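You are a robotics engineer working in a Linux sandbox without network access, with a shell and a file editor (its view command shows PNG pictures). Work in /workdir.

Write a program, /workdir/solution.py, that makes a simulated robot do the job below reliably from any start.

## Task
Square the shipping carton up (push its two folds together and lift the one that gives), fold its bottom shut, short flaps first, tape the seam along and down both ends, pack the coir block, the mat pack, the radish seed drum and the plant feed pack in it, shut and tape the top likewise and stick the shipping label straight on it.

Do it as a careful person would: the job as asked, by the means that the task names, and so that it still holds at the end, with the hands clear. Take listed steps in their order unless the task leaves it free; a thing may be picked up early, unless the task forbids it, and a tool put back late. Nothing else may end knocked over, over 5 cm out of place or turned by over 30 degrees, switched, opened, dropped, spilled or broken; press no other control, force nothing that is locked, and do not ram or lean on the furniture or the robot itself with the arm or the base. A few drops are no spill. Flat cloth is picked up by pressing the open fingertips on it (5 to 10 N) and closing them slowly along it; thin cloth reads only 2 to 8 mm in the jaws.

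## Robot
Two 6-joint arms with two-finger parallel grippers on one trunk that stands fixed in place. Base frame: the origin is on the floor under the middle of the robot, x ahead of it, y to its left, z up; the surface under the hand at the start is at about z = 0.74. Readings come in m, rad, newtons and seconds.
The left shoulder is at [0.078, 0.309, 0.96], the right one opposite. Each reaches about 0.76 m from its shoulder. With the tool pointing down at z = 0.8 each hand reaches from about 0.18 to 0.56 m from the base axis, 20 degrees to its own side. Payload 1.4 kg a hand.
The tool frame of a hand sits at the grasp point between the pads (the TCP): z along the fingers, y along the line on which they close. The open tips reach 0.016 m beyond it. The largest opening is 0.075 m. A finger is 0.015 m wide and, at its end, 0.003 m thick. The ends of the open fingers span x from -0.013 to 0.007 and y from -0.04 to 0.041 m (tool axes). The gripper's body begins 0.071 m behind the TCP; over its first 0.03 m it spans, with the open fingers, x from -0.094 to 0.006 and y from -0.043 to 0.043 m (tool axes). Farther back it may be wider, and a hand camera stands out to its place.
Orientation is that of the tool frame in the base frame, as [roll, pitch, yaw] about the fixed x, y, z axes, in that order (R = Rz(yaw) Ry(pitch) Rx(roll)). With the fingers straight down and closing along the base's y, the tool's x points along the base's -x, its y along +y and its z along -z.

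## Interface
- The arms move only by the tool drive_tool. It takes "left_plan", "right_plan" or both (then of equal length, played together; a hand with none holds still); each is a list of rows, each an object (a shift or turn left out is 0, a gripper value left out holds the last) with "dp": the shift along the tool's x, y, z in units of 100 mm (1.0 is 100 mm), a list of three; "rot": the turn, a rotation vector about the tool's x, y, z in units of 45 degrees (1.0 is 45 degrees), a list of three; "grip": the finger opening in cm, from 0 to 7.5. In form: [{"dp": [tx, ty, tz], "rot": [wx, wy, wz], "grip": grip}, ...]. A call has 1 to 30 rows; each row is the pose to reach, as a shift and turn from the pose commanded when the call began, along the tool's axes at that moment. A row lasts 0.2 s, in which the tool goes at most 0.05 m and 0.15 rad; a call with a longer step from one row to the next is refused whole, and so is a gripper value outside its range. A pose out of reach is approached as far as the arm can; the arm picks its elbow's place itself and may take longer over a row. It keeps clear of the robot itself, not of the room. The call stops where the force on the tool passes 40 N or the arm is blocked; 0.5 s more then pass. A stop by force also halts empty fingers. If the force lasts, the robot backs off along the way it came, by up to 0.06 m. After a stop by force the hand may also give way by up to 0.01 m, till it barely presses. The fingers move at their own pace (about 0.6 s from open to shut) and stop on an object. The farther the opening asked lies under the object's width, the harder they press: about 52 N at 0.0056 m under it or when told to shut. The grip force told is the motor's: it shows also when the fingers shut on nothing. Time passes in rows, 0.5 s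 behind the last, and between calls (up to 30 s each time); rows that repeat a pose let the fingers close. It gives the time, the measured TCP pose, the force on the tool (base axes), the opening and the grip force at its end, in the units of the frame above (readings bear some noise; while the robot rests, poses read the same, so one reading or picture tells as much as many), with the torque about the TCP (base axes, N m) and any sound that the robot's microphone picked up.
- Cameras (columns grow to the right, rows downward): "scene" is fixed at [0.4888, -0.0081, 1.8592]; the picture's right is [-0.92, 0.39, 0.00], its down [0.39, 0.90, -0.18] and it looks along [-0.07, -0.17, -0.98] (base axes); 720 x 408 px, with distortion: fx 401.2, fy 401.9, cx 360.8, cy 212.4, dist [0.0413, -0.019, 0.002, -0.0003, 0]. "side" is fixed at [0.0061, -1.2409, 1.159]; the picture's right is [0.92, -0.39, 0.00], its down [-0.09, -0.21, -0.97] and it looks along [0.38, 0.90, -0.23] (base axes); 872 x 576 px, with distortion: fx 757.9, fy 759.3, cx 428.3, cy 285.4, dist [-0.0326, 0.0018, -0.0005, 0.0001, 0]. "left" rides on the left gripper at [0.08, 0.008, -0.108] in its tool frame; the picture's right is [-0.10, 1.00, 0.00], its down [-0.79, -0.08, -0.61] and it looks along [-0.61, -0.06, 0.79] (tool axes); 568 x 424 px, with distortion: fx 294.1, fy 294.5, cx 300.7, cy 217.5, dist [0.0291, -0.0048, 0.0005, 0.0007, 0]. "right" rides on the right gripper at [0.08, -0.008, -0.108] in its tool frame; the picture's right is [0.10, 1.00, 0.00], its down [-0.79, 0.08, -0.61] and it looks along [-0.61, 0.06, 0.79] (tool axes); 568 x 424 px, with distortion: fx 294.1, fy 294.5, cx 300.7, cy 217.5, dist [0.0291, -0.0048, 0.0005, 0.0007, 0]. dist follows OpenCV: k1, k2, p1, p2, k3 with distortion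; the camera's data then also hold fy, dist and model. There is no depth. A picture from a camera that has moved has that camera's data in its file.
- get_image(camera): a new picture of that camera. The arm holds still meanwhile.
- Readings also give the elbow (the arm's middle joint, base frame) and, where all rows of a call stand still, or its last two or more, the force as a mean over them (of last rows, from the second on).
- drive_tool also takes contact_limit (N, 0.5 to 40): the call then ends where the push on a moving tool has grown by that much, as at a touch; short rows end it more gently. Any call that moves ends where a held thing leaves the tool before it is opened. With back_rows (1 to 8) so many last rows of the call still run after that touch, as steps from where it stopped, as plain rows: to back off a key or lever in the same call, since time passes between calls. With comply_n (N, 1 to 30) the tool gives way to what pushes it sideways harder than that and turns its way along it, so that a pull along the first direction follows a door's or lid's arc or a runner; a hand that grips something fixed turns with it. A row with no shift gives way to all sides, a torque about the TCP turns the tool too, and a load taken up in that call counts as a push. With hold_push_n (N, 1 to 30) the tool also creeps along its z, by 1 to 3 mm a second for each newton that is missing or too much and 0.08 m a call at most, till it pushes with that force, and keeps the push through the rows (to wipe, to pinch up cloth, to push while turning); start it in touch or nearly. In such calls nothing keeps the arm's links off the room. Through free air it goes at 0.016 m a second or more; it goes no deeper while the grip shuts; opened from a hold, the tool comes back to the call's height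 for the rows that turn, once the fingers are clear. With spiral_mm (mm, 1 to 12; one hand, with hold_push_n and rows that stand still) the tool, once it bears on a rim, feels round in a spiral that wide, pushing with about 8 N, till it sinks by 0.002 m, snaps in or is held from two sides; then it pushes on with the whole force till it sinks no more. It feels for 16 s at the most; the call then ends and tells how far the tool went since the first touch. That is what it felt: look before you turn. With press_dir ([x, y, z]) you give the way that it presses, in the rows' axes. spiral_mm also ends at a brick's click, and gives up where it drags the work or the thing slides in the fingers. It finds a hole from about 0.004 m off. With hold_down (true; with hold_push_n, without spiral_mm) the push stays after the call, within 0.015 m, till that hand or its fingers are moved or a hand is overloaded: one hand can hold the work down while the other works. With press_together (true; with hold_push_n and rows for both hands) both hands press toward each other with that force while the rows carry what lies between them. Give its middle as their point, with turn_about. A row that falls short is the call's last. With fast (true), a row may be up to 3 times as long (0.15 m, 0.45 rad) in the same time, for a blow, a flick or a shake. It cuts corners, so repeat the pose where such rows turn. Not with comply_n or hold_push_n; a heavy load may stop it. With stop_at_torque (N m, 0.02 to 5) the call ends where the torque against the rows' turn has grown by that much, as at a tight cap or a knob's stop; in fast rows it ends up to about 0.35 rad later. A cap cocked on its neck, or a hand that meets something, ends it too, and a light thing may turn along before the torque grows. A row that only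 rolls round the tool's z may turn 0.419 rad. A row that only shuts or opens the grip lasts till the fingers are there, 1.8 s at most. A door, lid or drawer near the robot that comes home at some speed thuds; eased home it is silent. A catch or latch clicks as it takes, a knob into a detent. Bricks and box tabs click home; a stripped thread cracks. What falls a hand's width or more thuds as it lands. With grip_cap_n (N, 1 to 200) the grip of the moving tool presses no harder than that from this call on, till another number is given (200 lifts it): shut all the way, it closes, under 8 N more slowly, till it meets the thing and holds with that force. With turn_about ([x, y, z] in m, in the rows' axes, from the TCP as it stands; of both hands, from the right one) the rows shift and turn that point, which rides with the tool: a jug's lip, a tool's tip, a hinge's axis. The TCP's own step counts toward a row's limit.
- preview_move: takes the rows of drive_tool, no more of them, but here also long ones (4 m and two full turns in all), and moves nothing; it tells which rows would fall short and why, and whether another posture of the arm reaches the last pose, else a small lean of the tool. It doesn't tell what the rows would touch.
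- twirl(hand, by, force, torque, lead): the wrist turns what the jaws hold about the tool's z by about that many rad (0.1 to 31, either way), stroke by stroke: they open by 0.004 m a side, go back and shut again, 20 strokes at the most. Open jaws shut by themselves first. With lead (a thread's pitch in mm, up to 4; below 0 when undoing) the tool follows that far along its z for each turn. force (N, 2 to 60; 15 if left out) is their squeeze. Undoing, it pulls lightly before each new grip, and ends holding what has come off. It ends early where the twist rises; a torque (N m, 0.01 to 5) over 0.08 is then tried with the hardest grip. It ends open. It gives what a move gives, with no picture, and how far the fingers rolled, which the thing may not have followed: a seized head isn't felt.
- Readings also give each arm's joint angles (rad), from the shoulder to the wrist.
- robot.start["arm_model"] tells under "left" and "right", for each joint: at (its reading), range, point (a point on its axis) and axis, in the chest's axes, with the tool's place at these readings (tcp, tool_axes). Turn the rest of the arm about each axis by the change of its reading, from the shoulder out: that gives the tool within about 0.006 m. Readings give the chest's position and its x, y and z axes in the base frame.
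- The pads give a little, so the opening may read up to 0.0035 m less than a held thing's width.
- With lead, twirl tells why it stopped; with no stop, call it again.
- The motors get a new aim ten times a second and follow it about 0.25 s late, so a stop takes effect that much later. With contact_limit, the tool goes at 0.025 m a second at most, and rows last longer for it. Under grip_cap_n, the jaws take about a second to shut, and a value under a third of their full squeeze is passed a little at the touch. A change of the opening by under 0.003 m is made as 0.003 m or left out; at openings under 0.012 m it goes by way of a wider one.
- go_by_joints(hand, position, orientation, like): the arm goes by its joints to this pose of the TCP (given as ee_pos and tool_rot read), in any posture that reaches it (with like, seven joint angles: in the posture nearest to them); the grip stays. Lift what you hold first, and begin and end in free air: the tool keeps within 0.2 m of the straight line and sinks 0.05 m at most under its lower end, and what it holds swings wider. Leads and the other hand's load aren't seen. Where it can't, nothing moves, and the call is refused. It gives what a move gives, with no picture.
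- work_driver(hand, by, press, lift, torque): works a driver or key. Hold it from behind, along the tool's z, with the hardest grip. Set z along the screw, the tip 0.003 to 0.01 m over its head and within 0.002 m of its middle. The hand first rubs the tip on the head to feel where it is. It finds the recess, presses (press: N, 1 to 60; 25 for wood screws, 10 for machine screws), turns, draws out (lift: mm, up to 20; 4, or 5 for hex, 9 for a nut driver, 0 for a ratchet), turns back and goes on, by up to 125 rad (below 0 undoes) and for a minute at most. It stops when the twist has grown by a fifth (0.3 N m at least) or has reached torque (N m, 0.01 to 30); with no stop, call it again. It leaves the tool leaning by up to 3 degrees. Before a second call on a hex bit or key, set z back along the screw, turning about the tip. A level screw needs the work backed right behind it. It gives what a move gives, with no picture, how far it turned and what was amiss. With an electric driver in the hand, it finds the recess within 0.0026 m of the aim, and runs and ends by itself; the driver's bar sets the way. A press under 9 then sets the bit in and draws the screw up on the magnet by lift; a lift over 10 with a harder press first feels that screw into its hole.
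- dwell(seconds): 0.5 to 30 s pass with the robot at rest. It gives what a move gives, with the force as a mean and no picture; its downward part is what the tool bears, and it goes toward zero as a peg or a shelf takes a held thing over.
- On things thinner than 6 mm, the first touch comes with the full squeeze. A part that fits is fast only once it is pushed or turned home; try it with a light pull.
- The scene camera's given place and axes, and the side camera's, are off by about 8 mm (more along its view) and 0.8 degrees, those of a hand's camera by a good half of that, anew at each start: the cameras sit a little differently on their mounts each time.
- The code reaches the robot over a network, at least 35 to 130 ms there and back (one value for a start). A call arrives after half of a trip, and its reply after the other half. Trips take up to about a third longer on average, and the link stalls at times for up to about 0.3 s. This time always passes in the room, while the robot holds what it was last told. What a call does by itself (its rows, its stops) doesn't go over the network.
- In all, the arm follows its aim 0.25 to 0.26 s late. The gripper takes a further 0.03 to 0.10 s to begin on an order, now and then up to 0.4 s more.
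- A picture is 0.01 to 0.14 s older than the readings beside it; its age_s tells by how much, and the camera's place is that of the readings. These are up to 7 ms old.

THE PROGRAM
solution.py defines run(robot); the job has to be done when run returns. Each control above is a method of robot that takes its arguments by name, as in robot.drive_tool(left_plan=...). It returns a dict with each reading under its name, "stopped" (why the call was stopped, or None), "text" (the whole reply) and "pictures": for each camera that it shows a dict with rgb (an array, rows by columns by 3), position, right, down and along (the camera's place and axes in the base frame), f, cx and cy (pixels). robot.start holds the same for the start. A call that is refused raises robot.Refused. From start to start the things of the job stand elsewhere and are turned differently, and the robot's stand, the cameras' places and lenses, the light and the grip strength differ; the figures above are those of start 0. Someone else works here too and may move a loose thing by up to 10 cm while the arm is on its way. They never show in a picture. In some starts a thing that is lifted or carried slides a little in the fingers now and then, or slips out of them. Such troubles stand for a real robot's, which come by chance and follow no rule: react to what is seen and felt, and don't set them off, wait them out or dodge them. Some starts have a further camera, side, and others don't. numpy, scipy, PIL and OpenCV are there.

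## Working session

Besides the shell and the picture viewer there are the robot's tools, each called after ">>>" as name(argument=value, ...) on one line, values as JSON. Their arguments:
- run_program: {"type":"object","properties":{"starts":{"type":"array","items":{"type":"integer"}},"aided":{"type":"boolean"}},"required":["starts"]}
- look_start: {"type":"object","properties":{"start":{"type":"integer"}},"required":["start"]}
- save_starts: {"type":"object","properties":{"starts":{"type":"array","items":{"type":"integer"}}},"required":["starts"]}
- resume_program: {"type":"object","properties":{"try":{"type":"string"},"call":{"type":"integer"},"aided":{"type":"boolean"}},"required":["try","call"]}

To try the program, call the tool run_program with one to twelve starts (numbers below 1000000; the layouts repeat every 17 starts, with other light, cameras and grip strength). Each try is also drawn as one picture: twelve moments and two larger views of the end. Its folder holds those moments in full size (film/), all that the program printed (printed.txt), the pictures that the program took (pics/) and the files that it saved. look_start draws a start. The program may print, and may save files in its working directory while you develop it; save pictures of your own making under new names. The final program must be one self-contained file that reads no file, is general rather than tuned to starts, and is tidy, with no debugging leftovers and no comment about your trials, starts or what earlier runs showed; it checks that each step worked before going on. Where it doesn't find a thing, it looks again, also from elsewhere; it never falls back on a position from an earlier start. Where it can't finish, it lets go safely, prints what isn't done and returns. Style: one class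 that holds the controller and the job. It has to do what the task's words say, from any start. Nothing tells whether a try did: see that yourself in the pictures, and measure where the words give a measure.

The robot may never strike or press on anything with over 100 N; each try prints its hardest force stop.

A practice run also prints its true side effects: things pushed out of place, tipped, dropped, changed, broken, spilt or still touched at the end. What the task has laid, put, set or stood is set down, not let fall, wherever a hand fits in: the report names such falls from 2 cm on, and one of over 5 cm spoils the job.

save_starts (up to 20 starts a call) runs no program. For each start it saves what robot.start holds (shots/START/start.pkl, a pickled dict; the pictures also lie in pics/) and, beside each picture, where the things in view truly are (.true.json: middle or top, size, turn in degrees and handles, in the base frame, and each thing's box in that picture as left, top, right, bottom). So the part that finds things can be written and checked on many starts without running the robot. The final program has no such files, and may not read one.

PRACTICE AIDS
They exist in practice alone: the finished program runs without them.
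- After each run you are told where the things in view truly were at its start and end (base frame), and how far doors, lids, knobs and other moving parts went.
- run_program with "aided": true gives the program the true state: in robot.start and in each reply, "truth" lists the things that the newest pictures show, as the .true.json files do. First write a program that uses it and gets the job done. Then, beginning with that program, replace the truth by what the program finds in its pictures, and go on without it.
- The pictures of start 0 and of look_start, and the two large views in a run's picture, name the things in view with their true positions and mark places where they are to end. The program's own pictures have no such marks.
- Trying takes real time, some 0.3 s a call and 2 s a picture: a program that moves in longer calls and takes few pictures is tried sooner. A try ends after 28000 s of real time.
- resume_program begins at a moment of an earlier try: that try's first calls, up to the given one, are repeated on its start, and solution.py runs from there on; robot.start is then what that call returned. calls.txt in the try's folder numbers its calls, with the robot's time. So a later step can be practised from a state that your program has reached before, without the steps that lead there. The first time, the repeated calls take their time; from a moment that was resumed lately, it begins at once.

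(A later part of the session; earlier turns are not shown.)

```bash
cd /workdir; d=runs/013_start5; tail -32 $d/log.txt | cut -c1-260 | sed "s/'name': 'green tape gun', //; s/'size': [^]]*], //"; ./mont.py v/a.png 3 500 $(ls $d/pics/*left.png | tail -6) $(ls $d/pics/*side.png | tail -1) $(ls $d/pics/*scene.png | tail -1) $(ls $d/pics/*right.png | tail -1)
```

```text
  24 42.8 r [0.487, -0.189, 0.985] e [-3, 1, -9] [0, 2, 0] F [0, -2, 2] gap 0.0218
{'centre': [0.505, -0.201, 0.935], 'yaw': -4.0, 'tilt': 97, 'foot_top_z': [0.77, 1.1], 'handles': [[0.47, -0.188, 1.023]]}
  26 46.3 r [0.489, -0.187, 0.964] e [-1, 3, 1] [0, -1, 1] F [-1, -1, 6] gap 0.0218
{'centre': [0.51, -0.199, 0.918], 'yaw': -3.0, 'tilt': 99, 'foot_top_z': [0.752, 1.084], 'handles': [[0.471, -0.187, 1.004]]}
clock: 46.3
left_ee_pos: [0.421, 0.0555, 0.7765]
left_tool_rot: [-3.093, 0.616, 1.426]
left_ft_force: [-2.9, 3.1, 17.2]
left_wrist_torque: [0.24, -0.07, 0.14]
left_finger_gap: 0.0597
left_grasp_force: 0.1
left_joint angles: [0.459, 0.754, 0.0, 1.655, 0.572, 0.972, -1.223]
left_elbow: [0.2401, 0.2108, 1.152]
right_ee_pos: [0.4892, -0.1874, 0.9645]
right_tool_rot: [-2.311, 1.327, -1.442]
right_ft_force: [-0.8, -1.2, 6.4]
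right_wrist_torque: [0.06, 0.23, -0.1]
right_finger_gap: 0.0218
right_grasp_force: 53.8
right_joint angles: [-0.002, 0.154, 0.0, 2.388, -0.726, 0.731, -0.367]
right_elbow: [0.121, -0.3001, 1.221]
right joints allow a turn about the tool's z of: [2.443, -1.571]
chest position: [-0.0003, -0.0001, 0.9599]
chest axes: [[1.0, 0.0, 0.0003], [0.0, 1.0, 0.0], [-0.0003, 0.0, 1.0]]
  28 48.8 r [0.462, -0.168, 0.965] e [3, -4, 1] [-1, -1, -1] F [6, -1, 1] gap 0.0218
{'centre': [0.483, -0.181, 0.918], 'yaw': -7.0, 'tilt': 99, 'foot_top_z': [0.752, 1.085], 'handles': [[0.444, -0.166, 1.004]]}
  30 51.3 r [0.431, -0.142, 0.965] e [2, -4, 1] [0, -1, -1] F [7, -1, 1] gap 0.0218
{'centre': [0.452, -0.154, 0.918], 'yaw': -5.0, 'tilt': 99, 'foot_top_z': [0.752, 1.085], 'handles': [[0.413, -0.141, 1.004]]}
  32 54.5 r [0.385, -0.102, 0.965] e [2, -2, 1] [0, -1, -1] F [6, 1, 0] gap 0.0218
{'centre': [0.405, -0.112, 0.918], 'yaw': -2.0, 'tilt': 100, 'foot_top_z': [0.752, 1.084], 'handles': [[0.367, -0.1, 1.004]]}
['shipping carton', 'coir block', 'inside', 'mat pack', 'radish seed drum', 'plant feed pack', 'shipping label', 'green tape gun', 'left bottom flap', 'front bottom flap', 'left wall', 'label feeder', 'left top flap', 'back bottom flap', 'front top flap', 'bac
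real 70.6317
```

View /workdir/v/a.png

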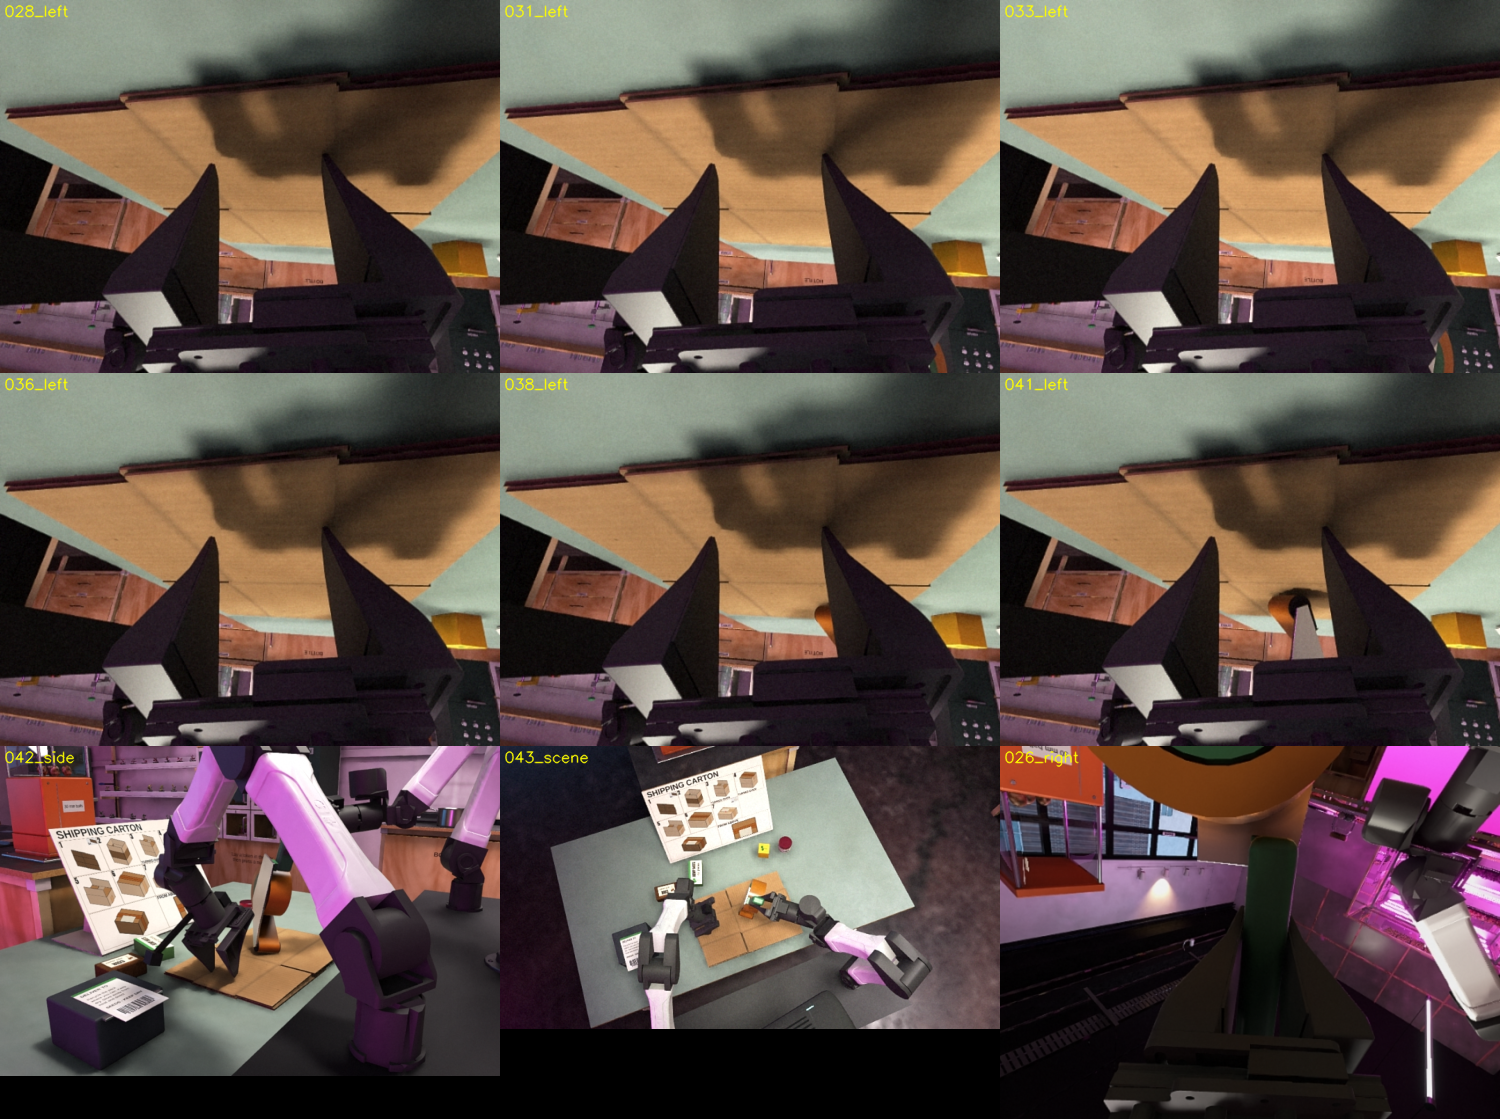

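```bash
cd /workdir; d=runs/013_start5; ./mont.py v/a.png 3 500 $d/pics/041_left.png:240,200,400,340 $d/pics/042_side.png:380,240,600,420 $d/pics/043_scene.png:320,170,420,260
```

```text
(no output)
```

View /workdir/v/a.png

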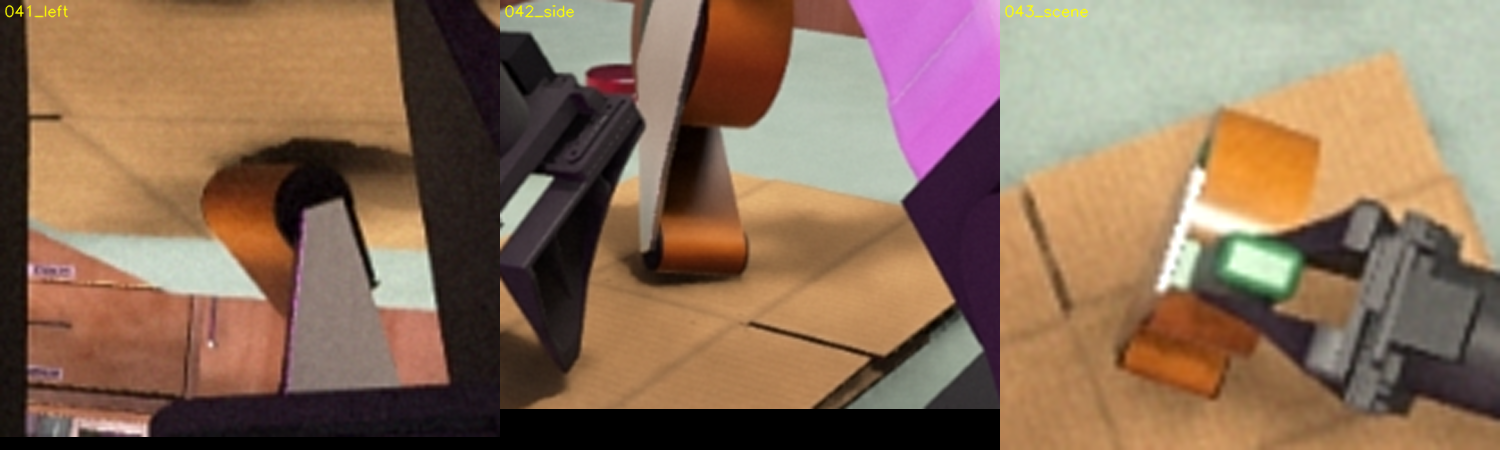

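```bash
cd /workdir; d=runs/013_start5; head -24 $d/log.txt | cut -c1-260 | sed "s/'name': 'green tape gun', //; s/'size': [^]]*], //"; tail -12 $d/calls.txt | cut -c1-100
```

```text
  1 4.4 l [0.428, 0.052, 0.817] e [-2, 2, -3] [0, 1, 1] F [0, -1, 3] gap 0.0601
      box bbf=0 fbf=0 lbf=0 btf=0 ftf=0 ltf=0 bw=178 lw=2 [0.406, 0.003, 0.746] y-92 t0
  2 6.2 r [0.368, -0.478, 0.851] e [-1, 2, -2] [0, 0, 0] F [0, 0, 3] gap 0.0601
  3 8.2 r [0.368, -0.478, 0.772] e [-1, 2, -1] [0, 0, 0] F [0, -2, 3] gap 0.0601
  4 9.2 r [0.369, -0.477, 0.772] e [0, 4, -1] [1, 0, 0] F [1, -2, 6] gap 0.0218
  5 10.4 r [0.366, -0.475, 0.801] e [-3, 5, -2] [1, 1, 0] F [-2, 0, -8] gap 0.0218
  6 13.2 r [0.403, -0.54, 0.801] e [-3, 5, -2] [1, 1, 0] F [-8, 5, -3] gap 0.0218
  7 15.0 r [0.404, -0.542, 0.777] e [-1, 2, 4] [1, 0, 0] F [1, 0, 2] gap 0.0218
  8 15.8 r [0.403, -0.542, 0.775] e [-2, 2, 2] [1, 0, 0] F [0, -1, 6] gap 0.0218
  9 16.8 r [0.405, -0.544, 0.771] e [0, 1, -2] [1, -1, 0] F [1, 1, 3] gap 0.0597
  10 18.4 r [0.404, -0.542, 0.847] e [-2, 3, -6] [2, 0, 0] F [0, 1, -4] gap 0.0597
  12 25.1 r [0.415, -0.53, 0.852] e [-2, 2, -1] [0, 0, 1] F [-6, 5, 1] gap 0.0597
  13 27.1 r [0.416, -0.531, 0.773] e [-2, 0, 0] [0, 0, 0] F [1, 0, 3] gap 0.0597
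  14 28.3 r [0.416, -0.531, 0.772] e [-2, 1, -1] [0, 0, 0] F [2, -2, 5] gap 0.0224
{'centre': [0.435, -0.473, 0.773], 'yaw': 58.0, 'tilt': 0, 'foot_top_z': [0.744, 0.803], 'handles': [[0.4, -0.562, 0.773]]}
  16 29.9 r [0.415, -0.529, 0.867] e [-3, 3, -6] [1, 1, -1] F [-1, 1, -9] gap 0.0218
{'centre': [0.434, -0.473, 0.864], 'yaw': 57.0, 'tilt': 3, 'foot_top_z': [0.831, 0.898], 'handles': [[0.398, -0.561, 0.866]]}
  17 36.5 r [0.493, -0.2, 1.052] e [3, -10, -12] [2, 7, -3] F [7, -2, -1] gap 0.0218
  18 37.5 r [0.487, -0.19, 1.057] e [-3, 0, -6] [0, 2, 0] F [7, -1, -3] gap 0.0218
{'centre': [0.504, -0.201, 1.007], 'yaw': -4.0, 'tilt': 97, 'foot_top_z': [0.842, 1.171], 'handles': [[0.471, -0.189, 1.095]]}
  22 40.4 l [0.421, 0.056, 0.776] e [-9, 6, 11] [0, 2, 0] F [-3, 2, 17] gap 0.0597
  24 42.8 r [0.487, -0.189, 0.985] e [-3, 1, -9] [0, 2, 0] F [0, -2, 2] gap 0.0218
{'centre': [0.505, -0.201, 0.935], 'yaw': -4.0, 'tilt': 97, 'foot_top_z': [0.77, 1.1], 'handles': [[0.47, -0.188, 1.023]]}
  26 46.3 r [0.489, -0.187, 0.964] e [-1, 3, 1] [0, -1, 1] F [-1, -1, 6] gap 0.0218
24 42.8 s drive_tool
25 42.9 s get_image
26 46.3 s drive_tool
27 46.4 s get_image
28 48.8 s drive_tool
29 48.9 s get_image
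30 51.3 s drive_tool
31 51.4 s get_image
32 54.5 s drive_tool
33 54.6 s get_image
34 54.7 s get_image
35 54.8 s get_image
```

```bash
cd /workdir; sed -i '/^def job/,$d' e8.py; mv e8.py gun.py; cat > e8.py <<'E'
def gl(c):
    g=c.T['green tape gun']; log('   gun',g['centre'],g['yaw'],g['tilt'],np.subtract(g['handles'][0],g['centre']))
def job(c):
    global GT
    GT=Ry(10*D)@GT
    e=Rz(-40*D)@X; r=A(0.49,-0.19,0.756+0.012)-0.14*e
    c.go(right=gunpose(r+0.02*Z,e,10),v=0.05); c.pic('left'); gl(c)
    r=A(0.43,-0.15,0.772)
    c.go(right=gunpose(r+0.02*Z,e,10),v=0.05); gl(c)
    c.go(right=(*gunpose(r,e,10),0,-14*Z),v=0.03); c.dwell(1); c.pic('left'); gl(c)
    for s in (0.03,0.08):
        c.go(right=(*gunpose(r-s*e,e,10),0,-14*Z),v=0.03); c.pic('left'); gl(c)
    c.pic('side','scene'); log(list(c.T)[14:])
E
./rs 013 35; ./mk 5 st.py gun.py e8.py
```

```text
/workdir/runs/013_start5 32
dry ok 5 14.3
```

>>> resume_program(try="runs/013_start5", call=35, aided=true)

```text
start 5: the program ran to its end; ended at 72 s after 12 calls; force stops 0; side effects: order left is still touched; order gun is still touched; picture: runs/014_start5/film.png
truly, at the start (base frame, m): shipping carton middle [0.406, 0.003, 0.746], turned -92.0 degrees; coir block middle [0.597, 0.152, 0.76], turned 82.0 degrees; shipping carton inside top [0.361, 0.005, 0.822], turned -92.0 degrees; mat pack middle [0.628, 0.032, 0.758], turned -19.0 degrees; radish seed drum middle [0.606, -0.323, 0.766], turned 131.0 degrees; plant feed pack middle [0.614, -0.239, 0.765], turned -28.0 degrees; shipping label middle [0.417, 0.313, 0.819], turned -92.0 degrees; green tape gun middle [0.447, -0.461, 0.773], turned 2.0 degrees; shipping carton left bottom flap middle [0.322,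 0.037, 0.752], turned to 0.0 degrees (shut 90.0, open 0.0); shipping carton front bottom flap middle [0.317, 0.007, 0.746], turned to 0.0 degrees (shut 90.0, open 0.0); shipping carton left wall middle [0.407, 0.033, 0.752], turned to 2.0 degrees (shut 90.0, open 0.0); label feeder middle [0.443, 0.312, 0.781], turned -92.0 degrees; shipping carton left top flap middle [0.492, 0.03, 0.752], turned to 0.0 degrees (shut 90.0, open 0.0); shipping carton back bottom flap middle [0.311, -0.143, 0.755], turned to 0.0 degrees (shut 90.0, open 0.0); shipping carton front top flap middle [0.494, 0.0, 0.746], turned to 0.0 degrees (shut 90.0, open 0.0); shipping carton back wall middle [0.4, -0.147, 0.755], turned to 178.0 degrees (shut 90.0, open 0.0)
truly, at the end (base frame, m): shipping carton middle [0.407, 0.002, 0.746], turned -93.0 degrees; coir block middle [0.597, 0.152, 0.76], turned 82.0 degrees; shipping carton inside top [0.362, 0.004, 0.822], turned -93.0 degrees; mat pack middle [0.628, 0.032, 0.758], turned -19.0 degrees; radish seed drum middle [0.606, -0.323, 0.766], turned 131.0 degrees; plant feed pack middle [0.614, -0.239, 0.765], turned -28.0 degrees; shipping label middle [0.417, 0.313, 0.819], turned -92.0 degrees; shipping carton left wall middle [0.408, 0.033, 0.752], turned to 2.0 degrees (shut 90.0, open 0.0); shipping carton left top flap middle [0.493, 0.029, 0.752], turned to 0.0 degrees (shut 90.0, open 0.0); green tape gun middle [0.392, -0.109, 0.915], turned 18.0 degrees; shipping carton front top flap middle [0.496, -0.002, 0.746], turned to 0.0 degrees (shut 90.0, open 0.0); shipping carton left bottom flap middle [0.323, 0.036, 0.752], turned to 0.0 degrees (shut 90.0, open 0.0); shipping carton front bottom flap middle [0.318, 0.006,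 0.746], turned to -0.0 degrees (shut 90.0, open 0.0); shipping carton back wall middle [0.4, -0.147, 0.755], turned to 178.0 degrees (shut 90.0, open 0.0); shipping carton back bottom flap middle [0.311, -0.143, 0.755], turned to 0.0 degrees (shut 90.0, open 0.0); shipping carton back top flap middle [0.489, -0.151, 0.755], turned to 0.5 degrees (shut 90.0, open 0.0)
truly, parts that move: shipping carton left bottom flap turns from 90 (shut) to 0 (open) degrees: 0 at the start, 0 to 0 on the way, 0 at the end; shipping carton front bottom flap turns from 90 (shut) to 0 (open) degrees: 0 at the start, 0 to 0 on the way, -0 at the end; shipping carton left wall turns from 90 (shut) to 0 (open) degrees: 2 at the start, 2 to 2 on the way, 2 at the end; shipping carton left top flap turns from 90 (shut) to 0 (open) degrees: 0 at the start, 0 to 0 on the way, 0 at the end; shipping carton back bottom flap turns from 90 (shut) to 0 (open) degrees: 0 at the start, 0 to 0 on the way, 0 at the end; shipping carton front top flap turns from 90 (shut) to 0 (open) degrees: 0 at the start, 0 to 0 on the way, 0 at the end; shipping carton back wall turns from 90 (shut) to 0 (open) degrees: 178 at the start, 178 to 178 on the way, 178 at the end; shipping carton back top flap turns from 90 (shut) to 0 (open) degrees: 0 at the start, 0 to 0.6 on the way, 0.5 at the end
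```

```bash
cd /workdir; d=$(./last); cat $d/log.txt | cut -c1-200;  ./mont.py v/a.png 3 500 $(ls $d/pics/*left.png | tail -4 | sed 's/$/:220,200,400,340/') $(ls $d/pics/*side.png | tail -1):380,240,600,420 $(ls $d/pics/*scene.png | tail -1):320,170,430,260
```

```text
  36 57.3 r [0.381, -0.1, 0.97] e [-2, 0, -14] [-1, 3, 0] F [0, 2, 2] gap 0.0218
      box bbf=0 fbf=0 lbf=0 btf=0 ftf=0 ltf=0 bw=178 lw=2 [0.406, 0.003, 0.746] y-92 t0
   gun [0.401, -0.099, 0.922] 20.0 106 [-0.042, 0.0, 0.086]
  38 59.8 r [0.426, -0.151, 0.973] e [-4, -1, -15] [0, 4, 0] F [-6, 1, -3] gap 0.0218
   gun [0.445, -0.151, 0.925] 21.0 106 [-0.041, 0.0, 0.085]
  39 65.2 r [0.423, -0.149, 0.957] e [-7, 1, -11] [1, 3, 0] F [-1, 0, 10] gap 0.0218
      box fbf=0 lbf=0 btf=0 ftf=0 ltf=0 bw=178 lw=2 rw=2 [0.407, 0.003, 0.746] y-92 t0
   gun [0.446, -0.148, 0.914] 22.0 108 [-0.044, -0.002, 0.084]
  42 68.8 r [0.406, -0.138, 0.957] e [-1, -7, -11] [0, 3, -2] F [4, -3, 3] gap 0.0218
      box fbf=0 lbf=0 btf=0 ftf=0 ltf=0 bw=178 lw=2 rw=2 [0.407, 0.002, 0.746] y-92 t0
   gun [0.43, -0.141, 0.915] 18.0 108 [-0.045, 0.001, 0.084]
  44 71.5 r [0.367, -0.106, 0.955] e [-1, -8, -13] [-1, 2, -2] F [4, -2, 5] gap 0.0218
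      box bbf=0 fbf=0 lbf=0 btf=0 ftf=0 ltf=0 bw=178 lw=2 [0.407, 0.002, 0.746] y-93 t0
   gun [0.392, -0.109, 0.915] 18.0 108 [-0.045, 0.001, 0.084]
['back top flap', 'back bottom flap', 'right wall']
real 28.1961
```

View /workdir/v/a.png

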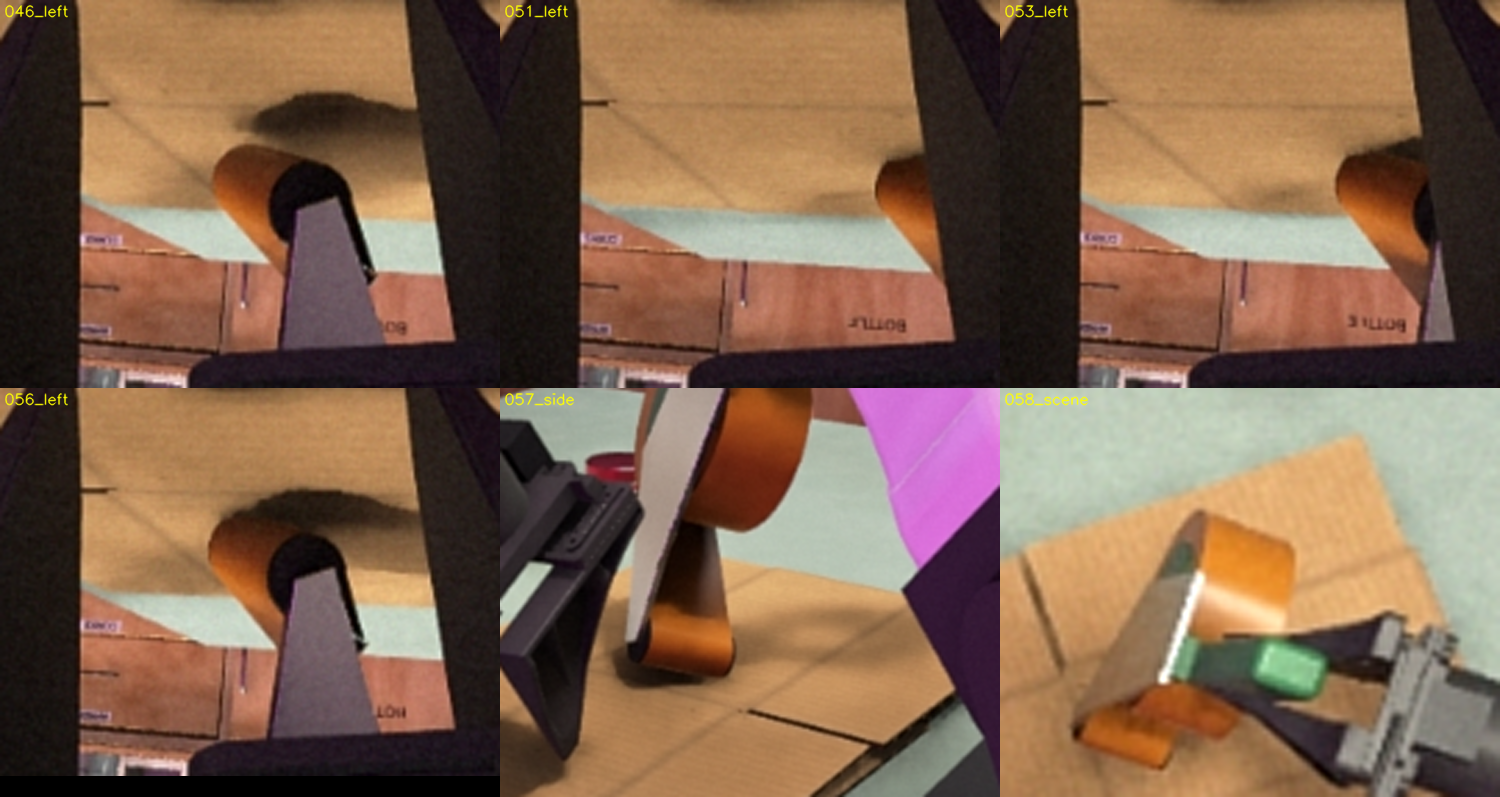

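```bash
cd /workdir; sed -i 's/GT=Ry(10\*D)@GT/GT=Ry(-9*D)@GT/; s/-14\*Z/-10*Z/g' e8.py; ./mk 5 st.py gun.py e8.py
```

```text
dry ok 5 12.9
```

>>> resume_program(try="runs/013_start5", call=35, aided=true)

```text
start 5: the program ran to its end; ended at 70 s after 12 calls; force stops 0; side effects: order left is still touched; order gun is still touched; picture: runs/015_start5/film.png
truly, at the start (base frame, m): shipping carton middle [0.406, 0.003, 0.746], turned -92.0 degrees; coir block middle [0.597, 0.152, 0.76], turned 82.0 degrees; shipping carton inside top [0.361, 0.005, 0.822], turned -92.0 degrees; mat pack middle [0.628, 0.032, 0.758], turned -19.0 degrees; radish seed drum middle [0.606, -0.323, 0.766], turned 131.0 degrees; plant feed pack middle [0.614, -0.239, 0.765], turned -28.0 degrees; shipping label middle [0.417, 0.313, 0.819], turned -92.0 degrees; green tape gun middle [0.447, -0.461, 0.773], turned 2.0 degrees; shipping carton left bottom flap middle [0.322, 0.037, 0.752], turned to 0.0 degrees (shut 90.0, open 0.0); shipping carton front bottom flap middle [0.317, 0.007, 0.746], turned to 0.0 degrees (shut 90.0, open 0.0); shipping carton left wall middle [0.407, 0.033, 0.752], turned to 2.0 degrees (shut 90.0, open 0.0); label feeder middle [0.443, 0.312, 0.781], turned -92.0 degrees; shipping carton left top flap middle [0.492, 0.03, 0.752], turned to 0.0 degrees (shut 90.0, open 0.0); shipping carton back bottom flap middle [0.311, -0.143, 0.755], turned to 0.0 degrees (shut 90.0, open 0.0); shipping carton front top flap middle [0.494, 0.0, 0.746], turned to 0.0 degrees (shut 90.0, open 0.0); shipping carton back wall middle [0.4, -0.147, 0.755], turned to 178.0 degrees (shut 90.0, open 0.0)
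truly, at the end (base frame, m): shipping carton middle [0.407, 0.002, 0.746], turned -93.0 degrees; coir block middle [0.597, 0.152, 0.76], turned 82.0 degrees; shipping carton inside top [0.362, 0.004, 0.822], turned -93.0 degrees; mat pack middle [0.628, 0.032, 0.758], turned -19.0 degrees; radish seed drum middle [0.606, -0.323, 0.766], turned 131.0 degrees; plant feed pack middle [0.614, -0.239, 0.765], turned -28.0 degrees; shipping label middle [0.417, 0.313, 0.819], turned -92.0 degrees; shipping carton left wall middle [0.408, 0.032, 0.752], turned to 2.0 degrees (shut 90.0, open 0.0); shipping carton left top flap middle [0.493, 0.029, 0.752], turned to 0.0 degrees (shut 90.0, open 0.0); green tape gun middle [0.386, -0.121, 0.918], turned -37.0 degrees; shipping carton front top flap middle [0.496, -0.002, 0.746], turned to 0.0 degrees (shut 90.0, open 0.0); shipping carton left bottom flap middle [0.323, 0.036, 0.752], turned to 0.0 degrees (shut 90.0, open 0.0); shipping carton front bottom flap middle [0.318, 0.006, 0.746], turned to -0.0 degrees (shut 90.0, open 0.0); shipping carton back wall middle [0.4, -0.147, 0.755], turned to 178.0 degrees (shut 90.0, open 0.0); shipping carton back top flap middle [0.489, -0.151, 0.755], turned to 0.5 degrees (shut 90.0, open 0.0); shipping carton back bottom flap middle [0.311, -0.143, 0.755], turned to 0.0 degrees (shut 90.0, open 0.0)
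truly, parts that move: shipping carton left bottom flap turns from 90 (shut) to 0 (open) degrees: 0 at the start, 0 to 0 on the way, 0 at the end; shipping carton front bottom flap turns from 90 (shut) to 0 (open) degrees: 0 at the start, 0 to 0 on the way, -0 at the end; shipping carton left wall turns from 90 (shut) to 0 (open) degrees: 2 at the start, 2 to 2 on the way, 2 at the end; shipping carton left top flap turns from 90 (shut) to 0 (open) degrees: 0 at the start, 0 to 0 on the way, 0 at the end; shipping carton back bottom flap turns from 90 (shut) to 0 (open) degrees: 0 at the start, 0 to 0 on the way, 0 at the end; shipping carton front top flap turns from 90 (shut) to 0 (open) degrees: 0 at the start, 0 to 0 on the way, 0 at the end; shipping carton back wall turns from 90 (shut) to 0 (open) degrees: 178 at the start, 178 to 178 on the way, 178 at the end; shipping carton back top flap turns from 90 (shut) to 0 (open) degrees: 0.5 at the start, 0.5 to 0.5 on the way, 0.5 at the end
```

```bash
cd /workdir; d=$(./last); grep -v box $d/log.txt | cut -c1-200;  ./mont.py v/a.png 3 400 $(ls $d/pics/*left.png | tail -4 | sed 's/$/:220,200,400,340/') $(ls $d/pics/*side.png | tail -1):380,240,600,420 $(ls $d/pics/*scene.png | tail -1):320,170,430,260
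```

```text
  36 57.2 r [0.378, -0.102, 0.974] e [-5, -2, -10] [0, 2, 0] F [2, 0, -10] gap 0.0218
   gun [0.39, -0.118, 0.922] -46.0 89 [-0.025, 0.023, 0.088]
  38 59.7 r [0.425, -0.152, 0.973] e [-5, -2, -15] [0, 3, 0] F [-8, 1, -7] gap 0.0218
   gun [0.436, -0.168, 0.921] -51.0 88 [-0.024, 0.023, 0.089]
  39 63.7 r [0.43, -0.149, 0.966] e [0, 1, -2] [0, 0, 0] F [1, 0, 10] gap 0.0218
   gun [0.445, -0.164, 0.918] -36.0 91 [-0.028, 0.022, 0.088]
  42 67.3 r [0.409, -0.136, 0.965] e [2, -6, -3] [-1, -1, -1] F [7, 0, 2] gap 0.0218
   gun [0.426, -0.155, 0.918] -39.0 90 [-0.03, 0.025, 0.087]
  44 70.0 r [0.37, -0.104, 0.965] e [1, -6, -3] [-1, -1, -1] F [6, 0, 4] gap 0.0218
   gun [0.386, -0.121, 0.918] -37.0 91 [-0.03, 0.024, 0.087]
['back top flap', 'back bottom flap']
real 25.2197
```

View /workdir/v/a.png

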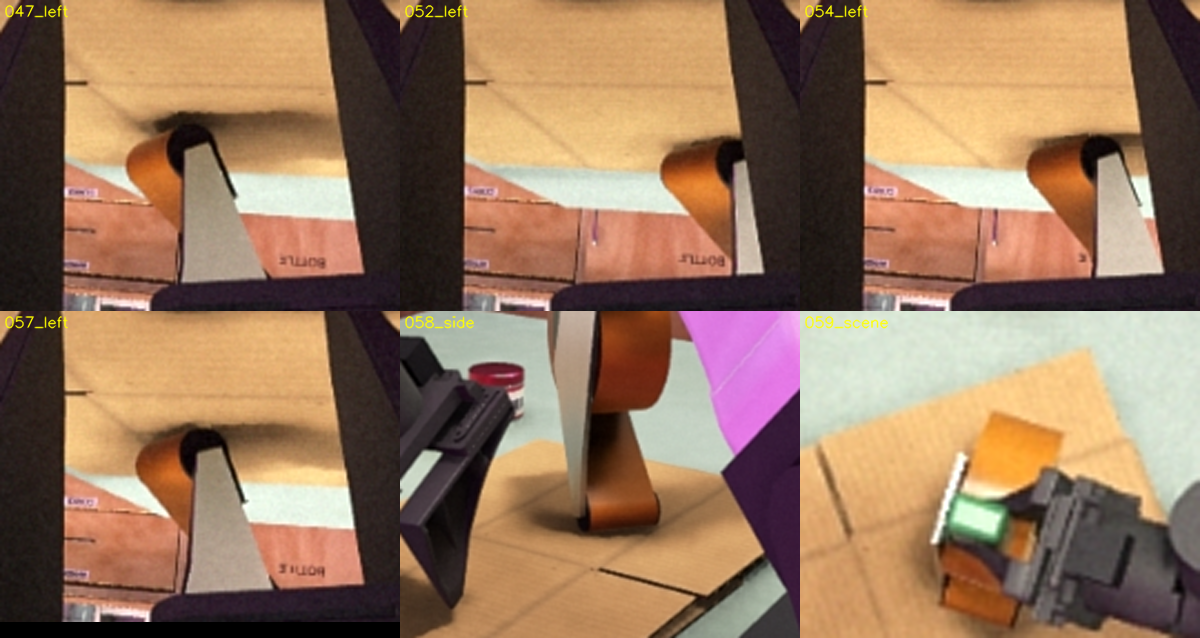

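```bash
cd /workdir
cat fitk2.py; python3 fitk2.py 2>&1 | tail -22 | cut -c1-220; cat runs/015_start5/pics/057_left.json; python3 -c "
import pickle; d=pickle.load(open('shots/5/start.pkl','rb')); print({k:v for k,v in d['pictures']['left'].items() if k!='rgb'}); print(d['arm_model']['left'])"
```

```text
from base import *
rng=np.random.default_rng(0)
for h in SG:
  for i in range(5):
    q=A(0,0.6,1.4,0,1.57,0)+rng.uniform(-1,1,6)*0.9
    print(np.abs(ik(*fk(q,h),h)[0]-q).max())
9.992007221626409e-16
4.440892098500626e-16
8.881784197001252e-16
3.4416913763379853e-15
4.440892098500626e-16
3.3306690738754696e-16
4.996003610813204e-16
6.661338147750939e-16
4.440892098500626e-16
7.771561172376096e-16
{"position": [0.4526, 0.1779, 0.8175], "right": [0.9684, -0.2485, 0.0212], "down": [-0.0908, -0.2722, 0.958], "along": [-0.2322, -0.9296, -0.2861], "f": 294.1, "cx": 300.7, "cy": 217.5, "fy": 294.5, "dist": [0.0291, -0.0048, 0.0005, 0.0007, 0], "model": "radial", "age_s": 0.049}{'position': array([0.1738, 0.107 , 1.1206]), 'right': array([ 0.114 ,  0.9931, -0.0251]), 'down': array([ 0.784 , -0.0745,  0.6163]), 'along': array([ 0.6102, -0.09  , -0.7872]), 'f': 294.1, 'cx': 300.7, 'cy': 217.5, 'fy': 294.5, 'dist': array([ 0.0291, -0.0048,  0.0005,  0.0007,  0.    ]), 'model': 'radial', 'age_s': 0.037}
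{'at': [0.70441, 0.14818, 0.0, 1.53048, 1.44409, 1.55299, 0.68714], 'range': [[-2.58309, 3.01942], [-1.53589, 2.05949], [0.0, 0.0], [0.03491, 3.05433], [-1.53589, 1.53589], [0.03491, 3.10669], [-2.05949, 2.05949]], 'point': [[0.06, 0.3, -0.0409], [0.0752, 0.287, 0.0], [0.0752, 0.287, 0.0], [0.1049, 0.2618, 0.2611], [0.2954, 0.0998, 0.2944], [0.3266, 0.0734, 0.2211], [0.2966, 0.0981, 0.1851]], 'axis': [[0.0, 0.0, -1.0], [0.6477, 0.7619, 0.0], [0.0, 0.0, 0.0], [0.6477, 0.7619, 0.0], [0.6477, 0.7619, 0.0], [0.7618, -0.6475, 0.0189], [-0.0028, 0.0258, 0.9997]], 'slides': [False, False, False, False, False, False, False], 'tcp': [0.253, 0.0954, 0.054], 'tool_axes': [[-0.9998, 0.0176, -0.0033], [0.0176, 0.9995, -0.0257], [0.0028, -0.0258, -0.9997]]}
```

```bash
cd /workdir; cat fitk.py; python3 fitk.py 2>&1 | tail -12 | cut -c1-260; cat > /tmp/a.py <<'E'
import sys; sys.path.insert(0,'/workdir')
from viz import *
np.set_printoptions(precision=4,suppress=True,linewidth=200)
for n in (0,1,2,3,5,8):
    d=pickle.load(open(f'shots/{n}/start.pkl','rb'))
    for h in ['left']:
        c=cam(d['pictures'][h]); p=np.array(d[h+'_ee_pos']); R=rpy2R(d[h+'_tool_rot'])
        print(n,c['rgb'].shape,c['f'],c['cx'],c['cy'],R.T@(c['p']-p),R.T@c['along'],d['chest position'],d['pictures']['scene']['rgb'].shape,d['pictures']['scene']['f'],d['pictures']['scene']['position'],d['pictures']['scene'].get('model'))
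E
python3 /tmp/a.py
```

```text
from base import *
from scipy.optimize import least_squares
import re
def fk(q,side,P):
    sg=1 if side=='left' else -1
    l56,lz,lx,ly,l1,l2,o2=P
    R=Rz(-sg*q[0]); p=np.array([0.06,0.3*sg,0.96])+R@[0.02,0,0]
    R=R@Rv([0,q[1],0]); p=p+R@[0,0,l1]
    R=R@Rv([0,q[3],0]); p=p+R@[-o2,0,l2]
    R=R@Rv([0,q[4],0]); p=p+R@[0,0,l56]
    R=R@Rv([-sg*(q[5]-np.pi/2),0,0])
    R=R@Rv([0,0,-sg*q[6]])
    return p+R@[lx,ly*sg,lz],R
data=[]
for s in range(17):
    d=pickle.load(open(f'shots/{s}/start.pkl','rb'))
    for h in ('left','right'):
        m=d['arm_model'][h]
        data.append((m['at'],h,np.array(m['tcp'])+[0,0,0.96],np.array(m['tool_axes']).T))
def res(P):
    o=[]
    for q,h,p,R in data:
        a,b=fk(q,h,P); o+=list(a-p)+list(rv(R.T@b)*0.2)
    return np.array(o)
t=open('runs/002_start0/printed.txt').read()
for a,b,c in zip(re.findall(r'^right_ee_pos: (.*)',t,re.M),re.findall(r'^right_tool_rot: (.*)',t,re.M),re.findall(r'^right_joint angles: (.*)',t,re.M)):
    data.append((eval(c),'right',np.array(eval(a)),rpy2R(eval(b))))
r=least_squares(res,[0.074,0.166,0.044,0,0.264,0.245,0.06]); print(r.x, np.abs(r.fun).reshape(-1,6).max(0), np.abs(r.fun).reshape(-1,6)[:34].max(0))
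[ 7.27559407e-02  1.67352515e-01  4.39595133e-02 -1.73881100e-05
  2.64042242e-01  2.45011854e-01  5.97637617e-02] [0.00041693 0.00028972 0.00053395 0.00039833 0.00042722 0.00035339] [1.26397190e-04 6.21795190e-05 5.33335805e-05 3.78958227e-05
 3.32463148e-05 3.60659329e-05]
0 (424, 568, 3) 294.1 300.7 217.5 [ 0.0789  0.0074 -0.1068] [-0.6097 -0.0582  0.7905] [0.0001, -0.0003, 0.96] (408, 720, 3) 401.2 [ 0.4888 -0.0081  1.8592] radial
1 (424, 568, 3) 294.1 300.7 217.5 [ 0.0788  0.0074 -0.107 ] [-0.6092 -0.06    0.7907] [0.0001, -0.0, 0.9602] (408, 720, 3) 530.4 [ 0.3698 -0.1238  1.735 ] radial
2 (424, 568, 3) 294.1 300.7 217.5 [ 0.0788  0.0074 -0.1073] [-0.6091 -0.0597  0.7908] [0.0, 0.0, 0.96] (408, 720, 3) 517.4 [ 0.0685 -0.0917  1.6907] radial
3 (424, 568, 3) 294.1 300.7 217.5 [ 0.0789  0.0074 -0.1072] [-0.6095 -0.0615  0.7904] [0.0, -0.0001, 0.96] (408, 720, 3) 433.0 [0.122  0.2695 1.7581] radial
5 (424, 568, 3) 294.1 300.7 217.5 [ 0.0791  0.0074 -0.1072] [-0.6093 -0.059   0.7908] [0.0, -0.0001, 0.9599] (408, 720, 3) 560.8 [0.0357 0.0516 2.1054] radial
8 (424, 568, 3) 294.1 300.7 217.5 [ 0.0787  0.0074 -0.1072] [-0.6083 -0.0586  0.7915] [-0.0, -0.0002, 0.9601] (408, 720, 3) 538.0 [ 0.1981 -0.1061  1.7858] radial
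```

```bash
cd /workdir; cat > /tmp/a.py <<'E'
import sys,glob; sys.path.insert(0,'/workdir')
from viz import *
np.set_printoptions(precision=4,suppress=True,linewidth=200)
E=[]
for cmd,r in pickle.load(open('runs/013_start5/rec.pkl','rb')):
    q=np.delete(r['right_joint angles'],2); E.append(fk(q,'right')[0]-r['right_ee_pos'])
print(np.abs(E).max(0))
for n in range(17):
    T={}
    for f in glob.glob(f'shots/{n}/pics/*.true.json'):
        for t in json.load(open(f))['things']: T[t['name']]=t
    d=pickle.load(open(f'shots/{n}/start.pkl','rb'))
    o=[n,np.round(d['pictures']['scene']['position'],2)]
    for k in T:
        if 'leaflet' in k: o+=[k,T[k]['centre'],T[k]['size'],T[k]['yaw'],T[k].get('tilt'),T[k].get('foot_top_z')]
        elif not any(w in k for w in('carton','coir','mat pack','radish','plant','label','gun')): o+=[k]
    print(*o)
E
python3 /tmp/a.py; grep -l leaflet runs/*/pics/*.json runs/*/log.txt 2>/dev/null | head -3
```

```text
[0.0013 0.0026 0.0007]
0 [ 0.49 -0.01  1.86]
1 [ 0.37 -0.12  1.74]
2 [ 0.07 -0.09  1.69]
3 [0.12 0.27 1.76]
4 [0.18 0.15 1.83]
5 [0.04 0.05 2.11]
6 [0.23 0.13 1.84]
7 [0.13 0.14 1.83]
8 [ 0.2  -0.11  1.79]
9 [0.2  0.06 1.85]
10 [ 0.27 -0.16  1.82]
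11 [ 0.14 -0.14  1.84]
12 [ 0.3  -0.03  1.79]
13 [ 0.1  -0.04  2.09]
14 [0.39 0.22 1.82]
15 [ 0.15 -0.08  1.84]
16 [0.27 0.13 1.74]
```

```bash
cd /workdir; cat > /tmp/a.py <<'E'
import sys,glob; sys.path.insert(0,'/workdir')
from viz import *
from scipy.optimize import least_squares
np.set_printoptions(precision=4,suppress=True,linewidth=200)
src=open('fitk.py').read(); exec(src[src.index('def fk'):src.index('data=[]')])
data=[]; seen=set()
for f in glob.glob('runs/*/rec.pkl'):
  for cmd,r in pickle.load(open(f,'rb')):
    for h in SG: data.append((r[h+'_joint angles'],h,np.array(r[h+'_ee_pos']),rpy2R(r[h+'_tool_rot'])))
    for t in r.get('truth',[]):
        if 'leaflet' in t['name'] and f.split('_')[1] not in seen: seen.add(f.split('_')[1]); print(f,t)
data=data[::3]
exec(src[src.index('def res'):src.index('t=open')])
r=least_squares(res,[0.074,0.166,0.044,0,0.264,0.245,0.06],loss='soft_l1',f_scale=0.0005); print(len(data),r.x, np.abs(r.fun).reshape(-1,6).max(0),r.fun.std())
E
python3 /tmp/a.py; ./mont.py v/a.png 2 700 runs/013_start5/pics/042_side.png:0,60,500,420 runs/013_start5/pics/043_scene.png:60,0,620,400
```

```text
runs/005_start5/rec.pkl {'name': 'leaflet', 'centre': [0.795, -0.106, 0.877], 'size': [0.42, 0.193, 0.265], 'yaw': -92.0, 'tilt': 0, 'foot_top_z': [0.744, 1.009]}
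runs/004_start0/rec.pkl {'name': 'leaflet', 'centre': [0.811, -0.212, 0.872], 'size': [0.42, 0.193, 0.265], 'yaw': -92.0, 'tilt': 0, 'foot_top_z': [0.74, 1.005]}
202 [ 0.0739  0.1662  0.044  -0.      0.2639  0.2451  0.06  ] [0.0007 0.001  0.0007 0.0005 0.0006 0.0007] 0.00023436954809509988
```

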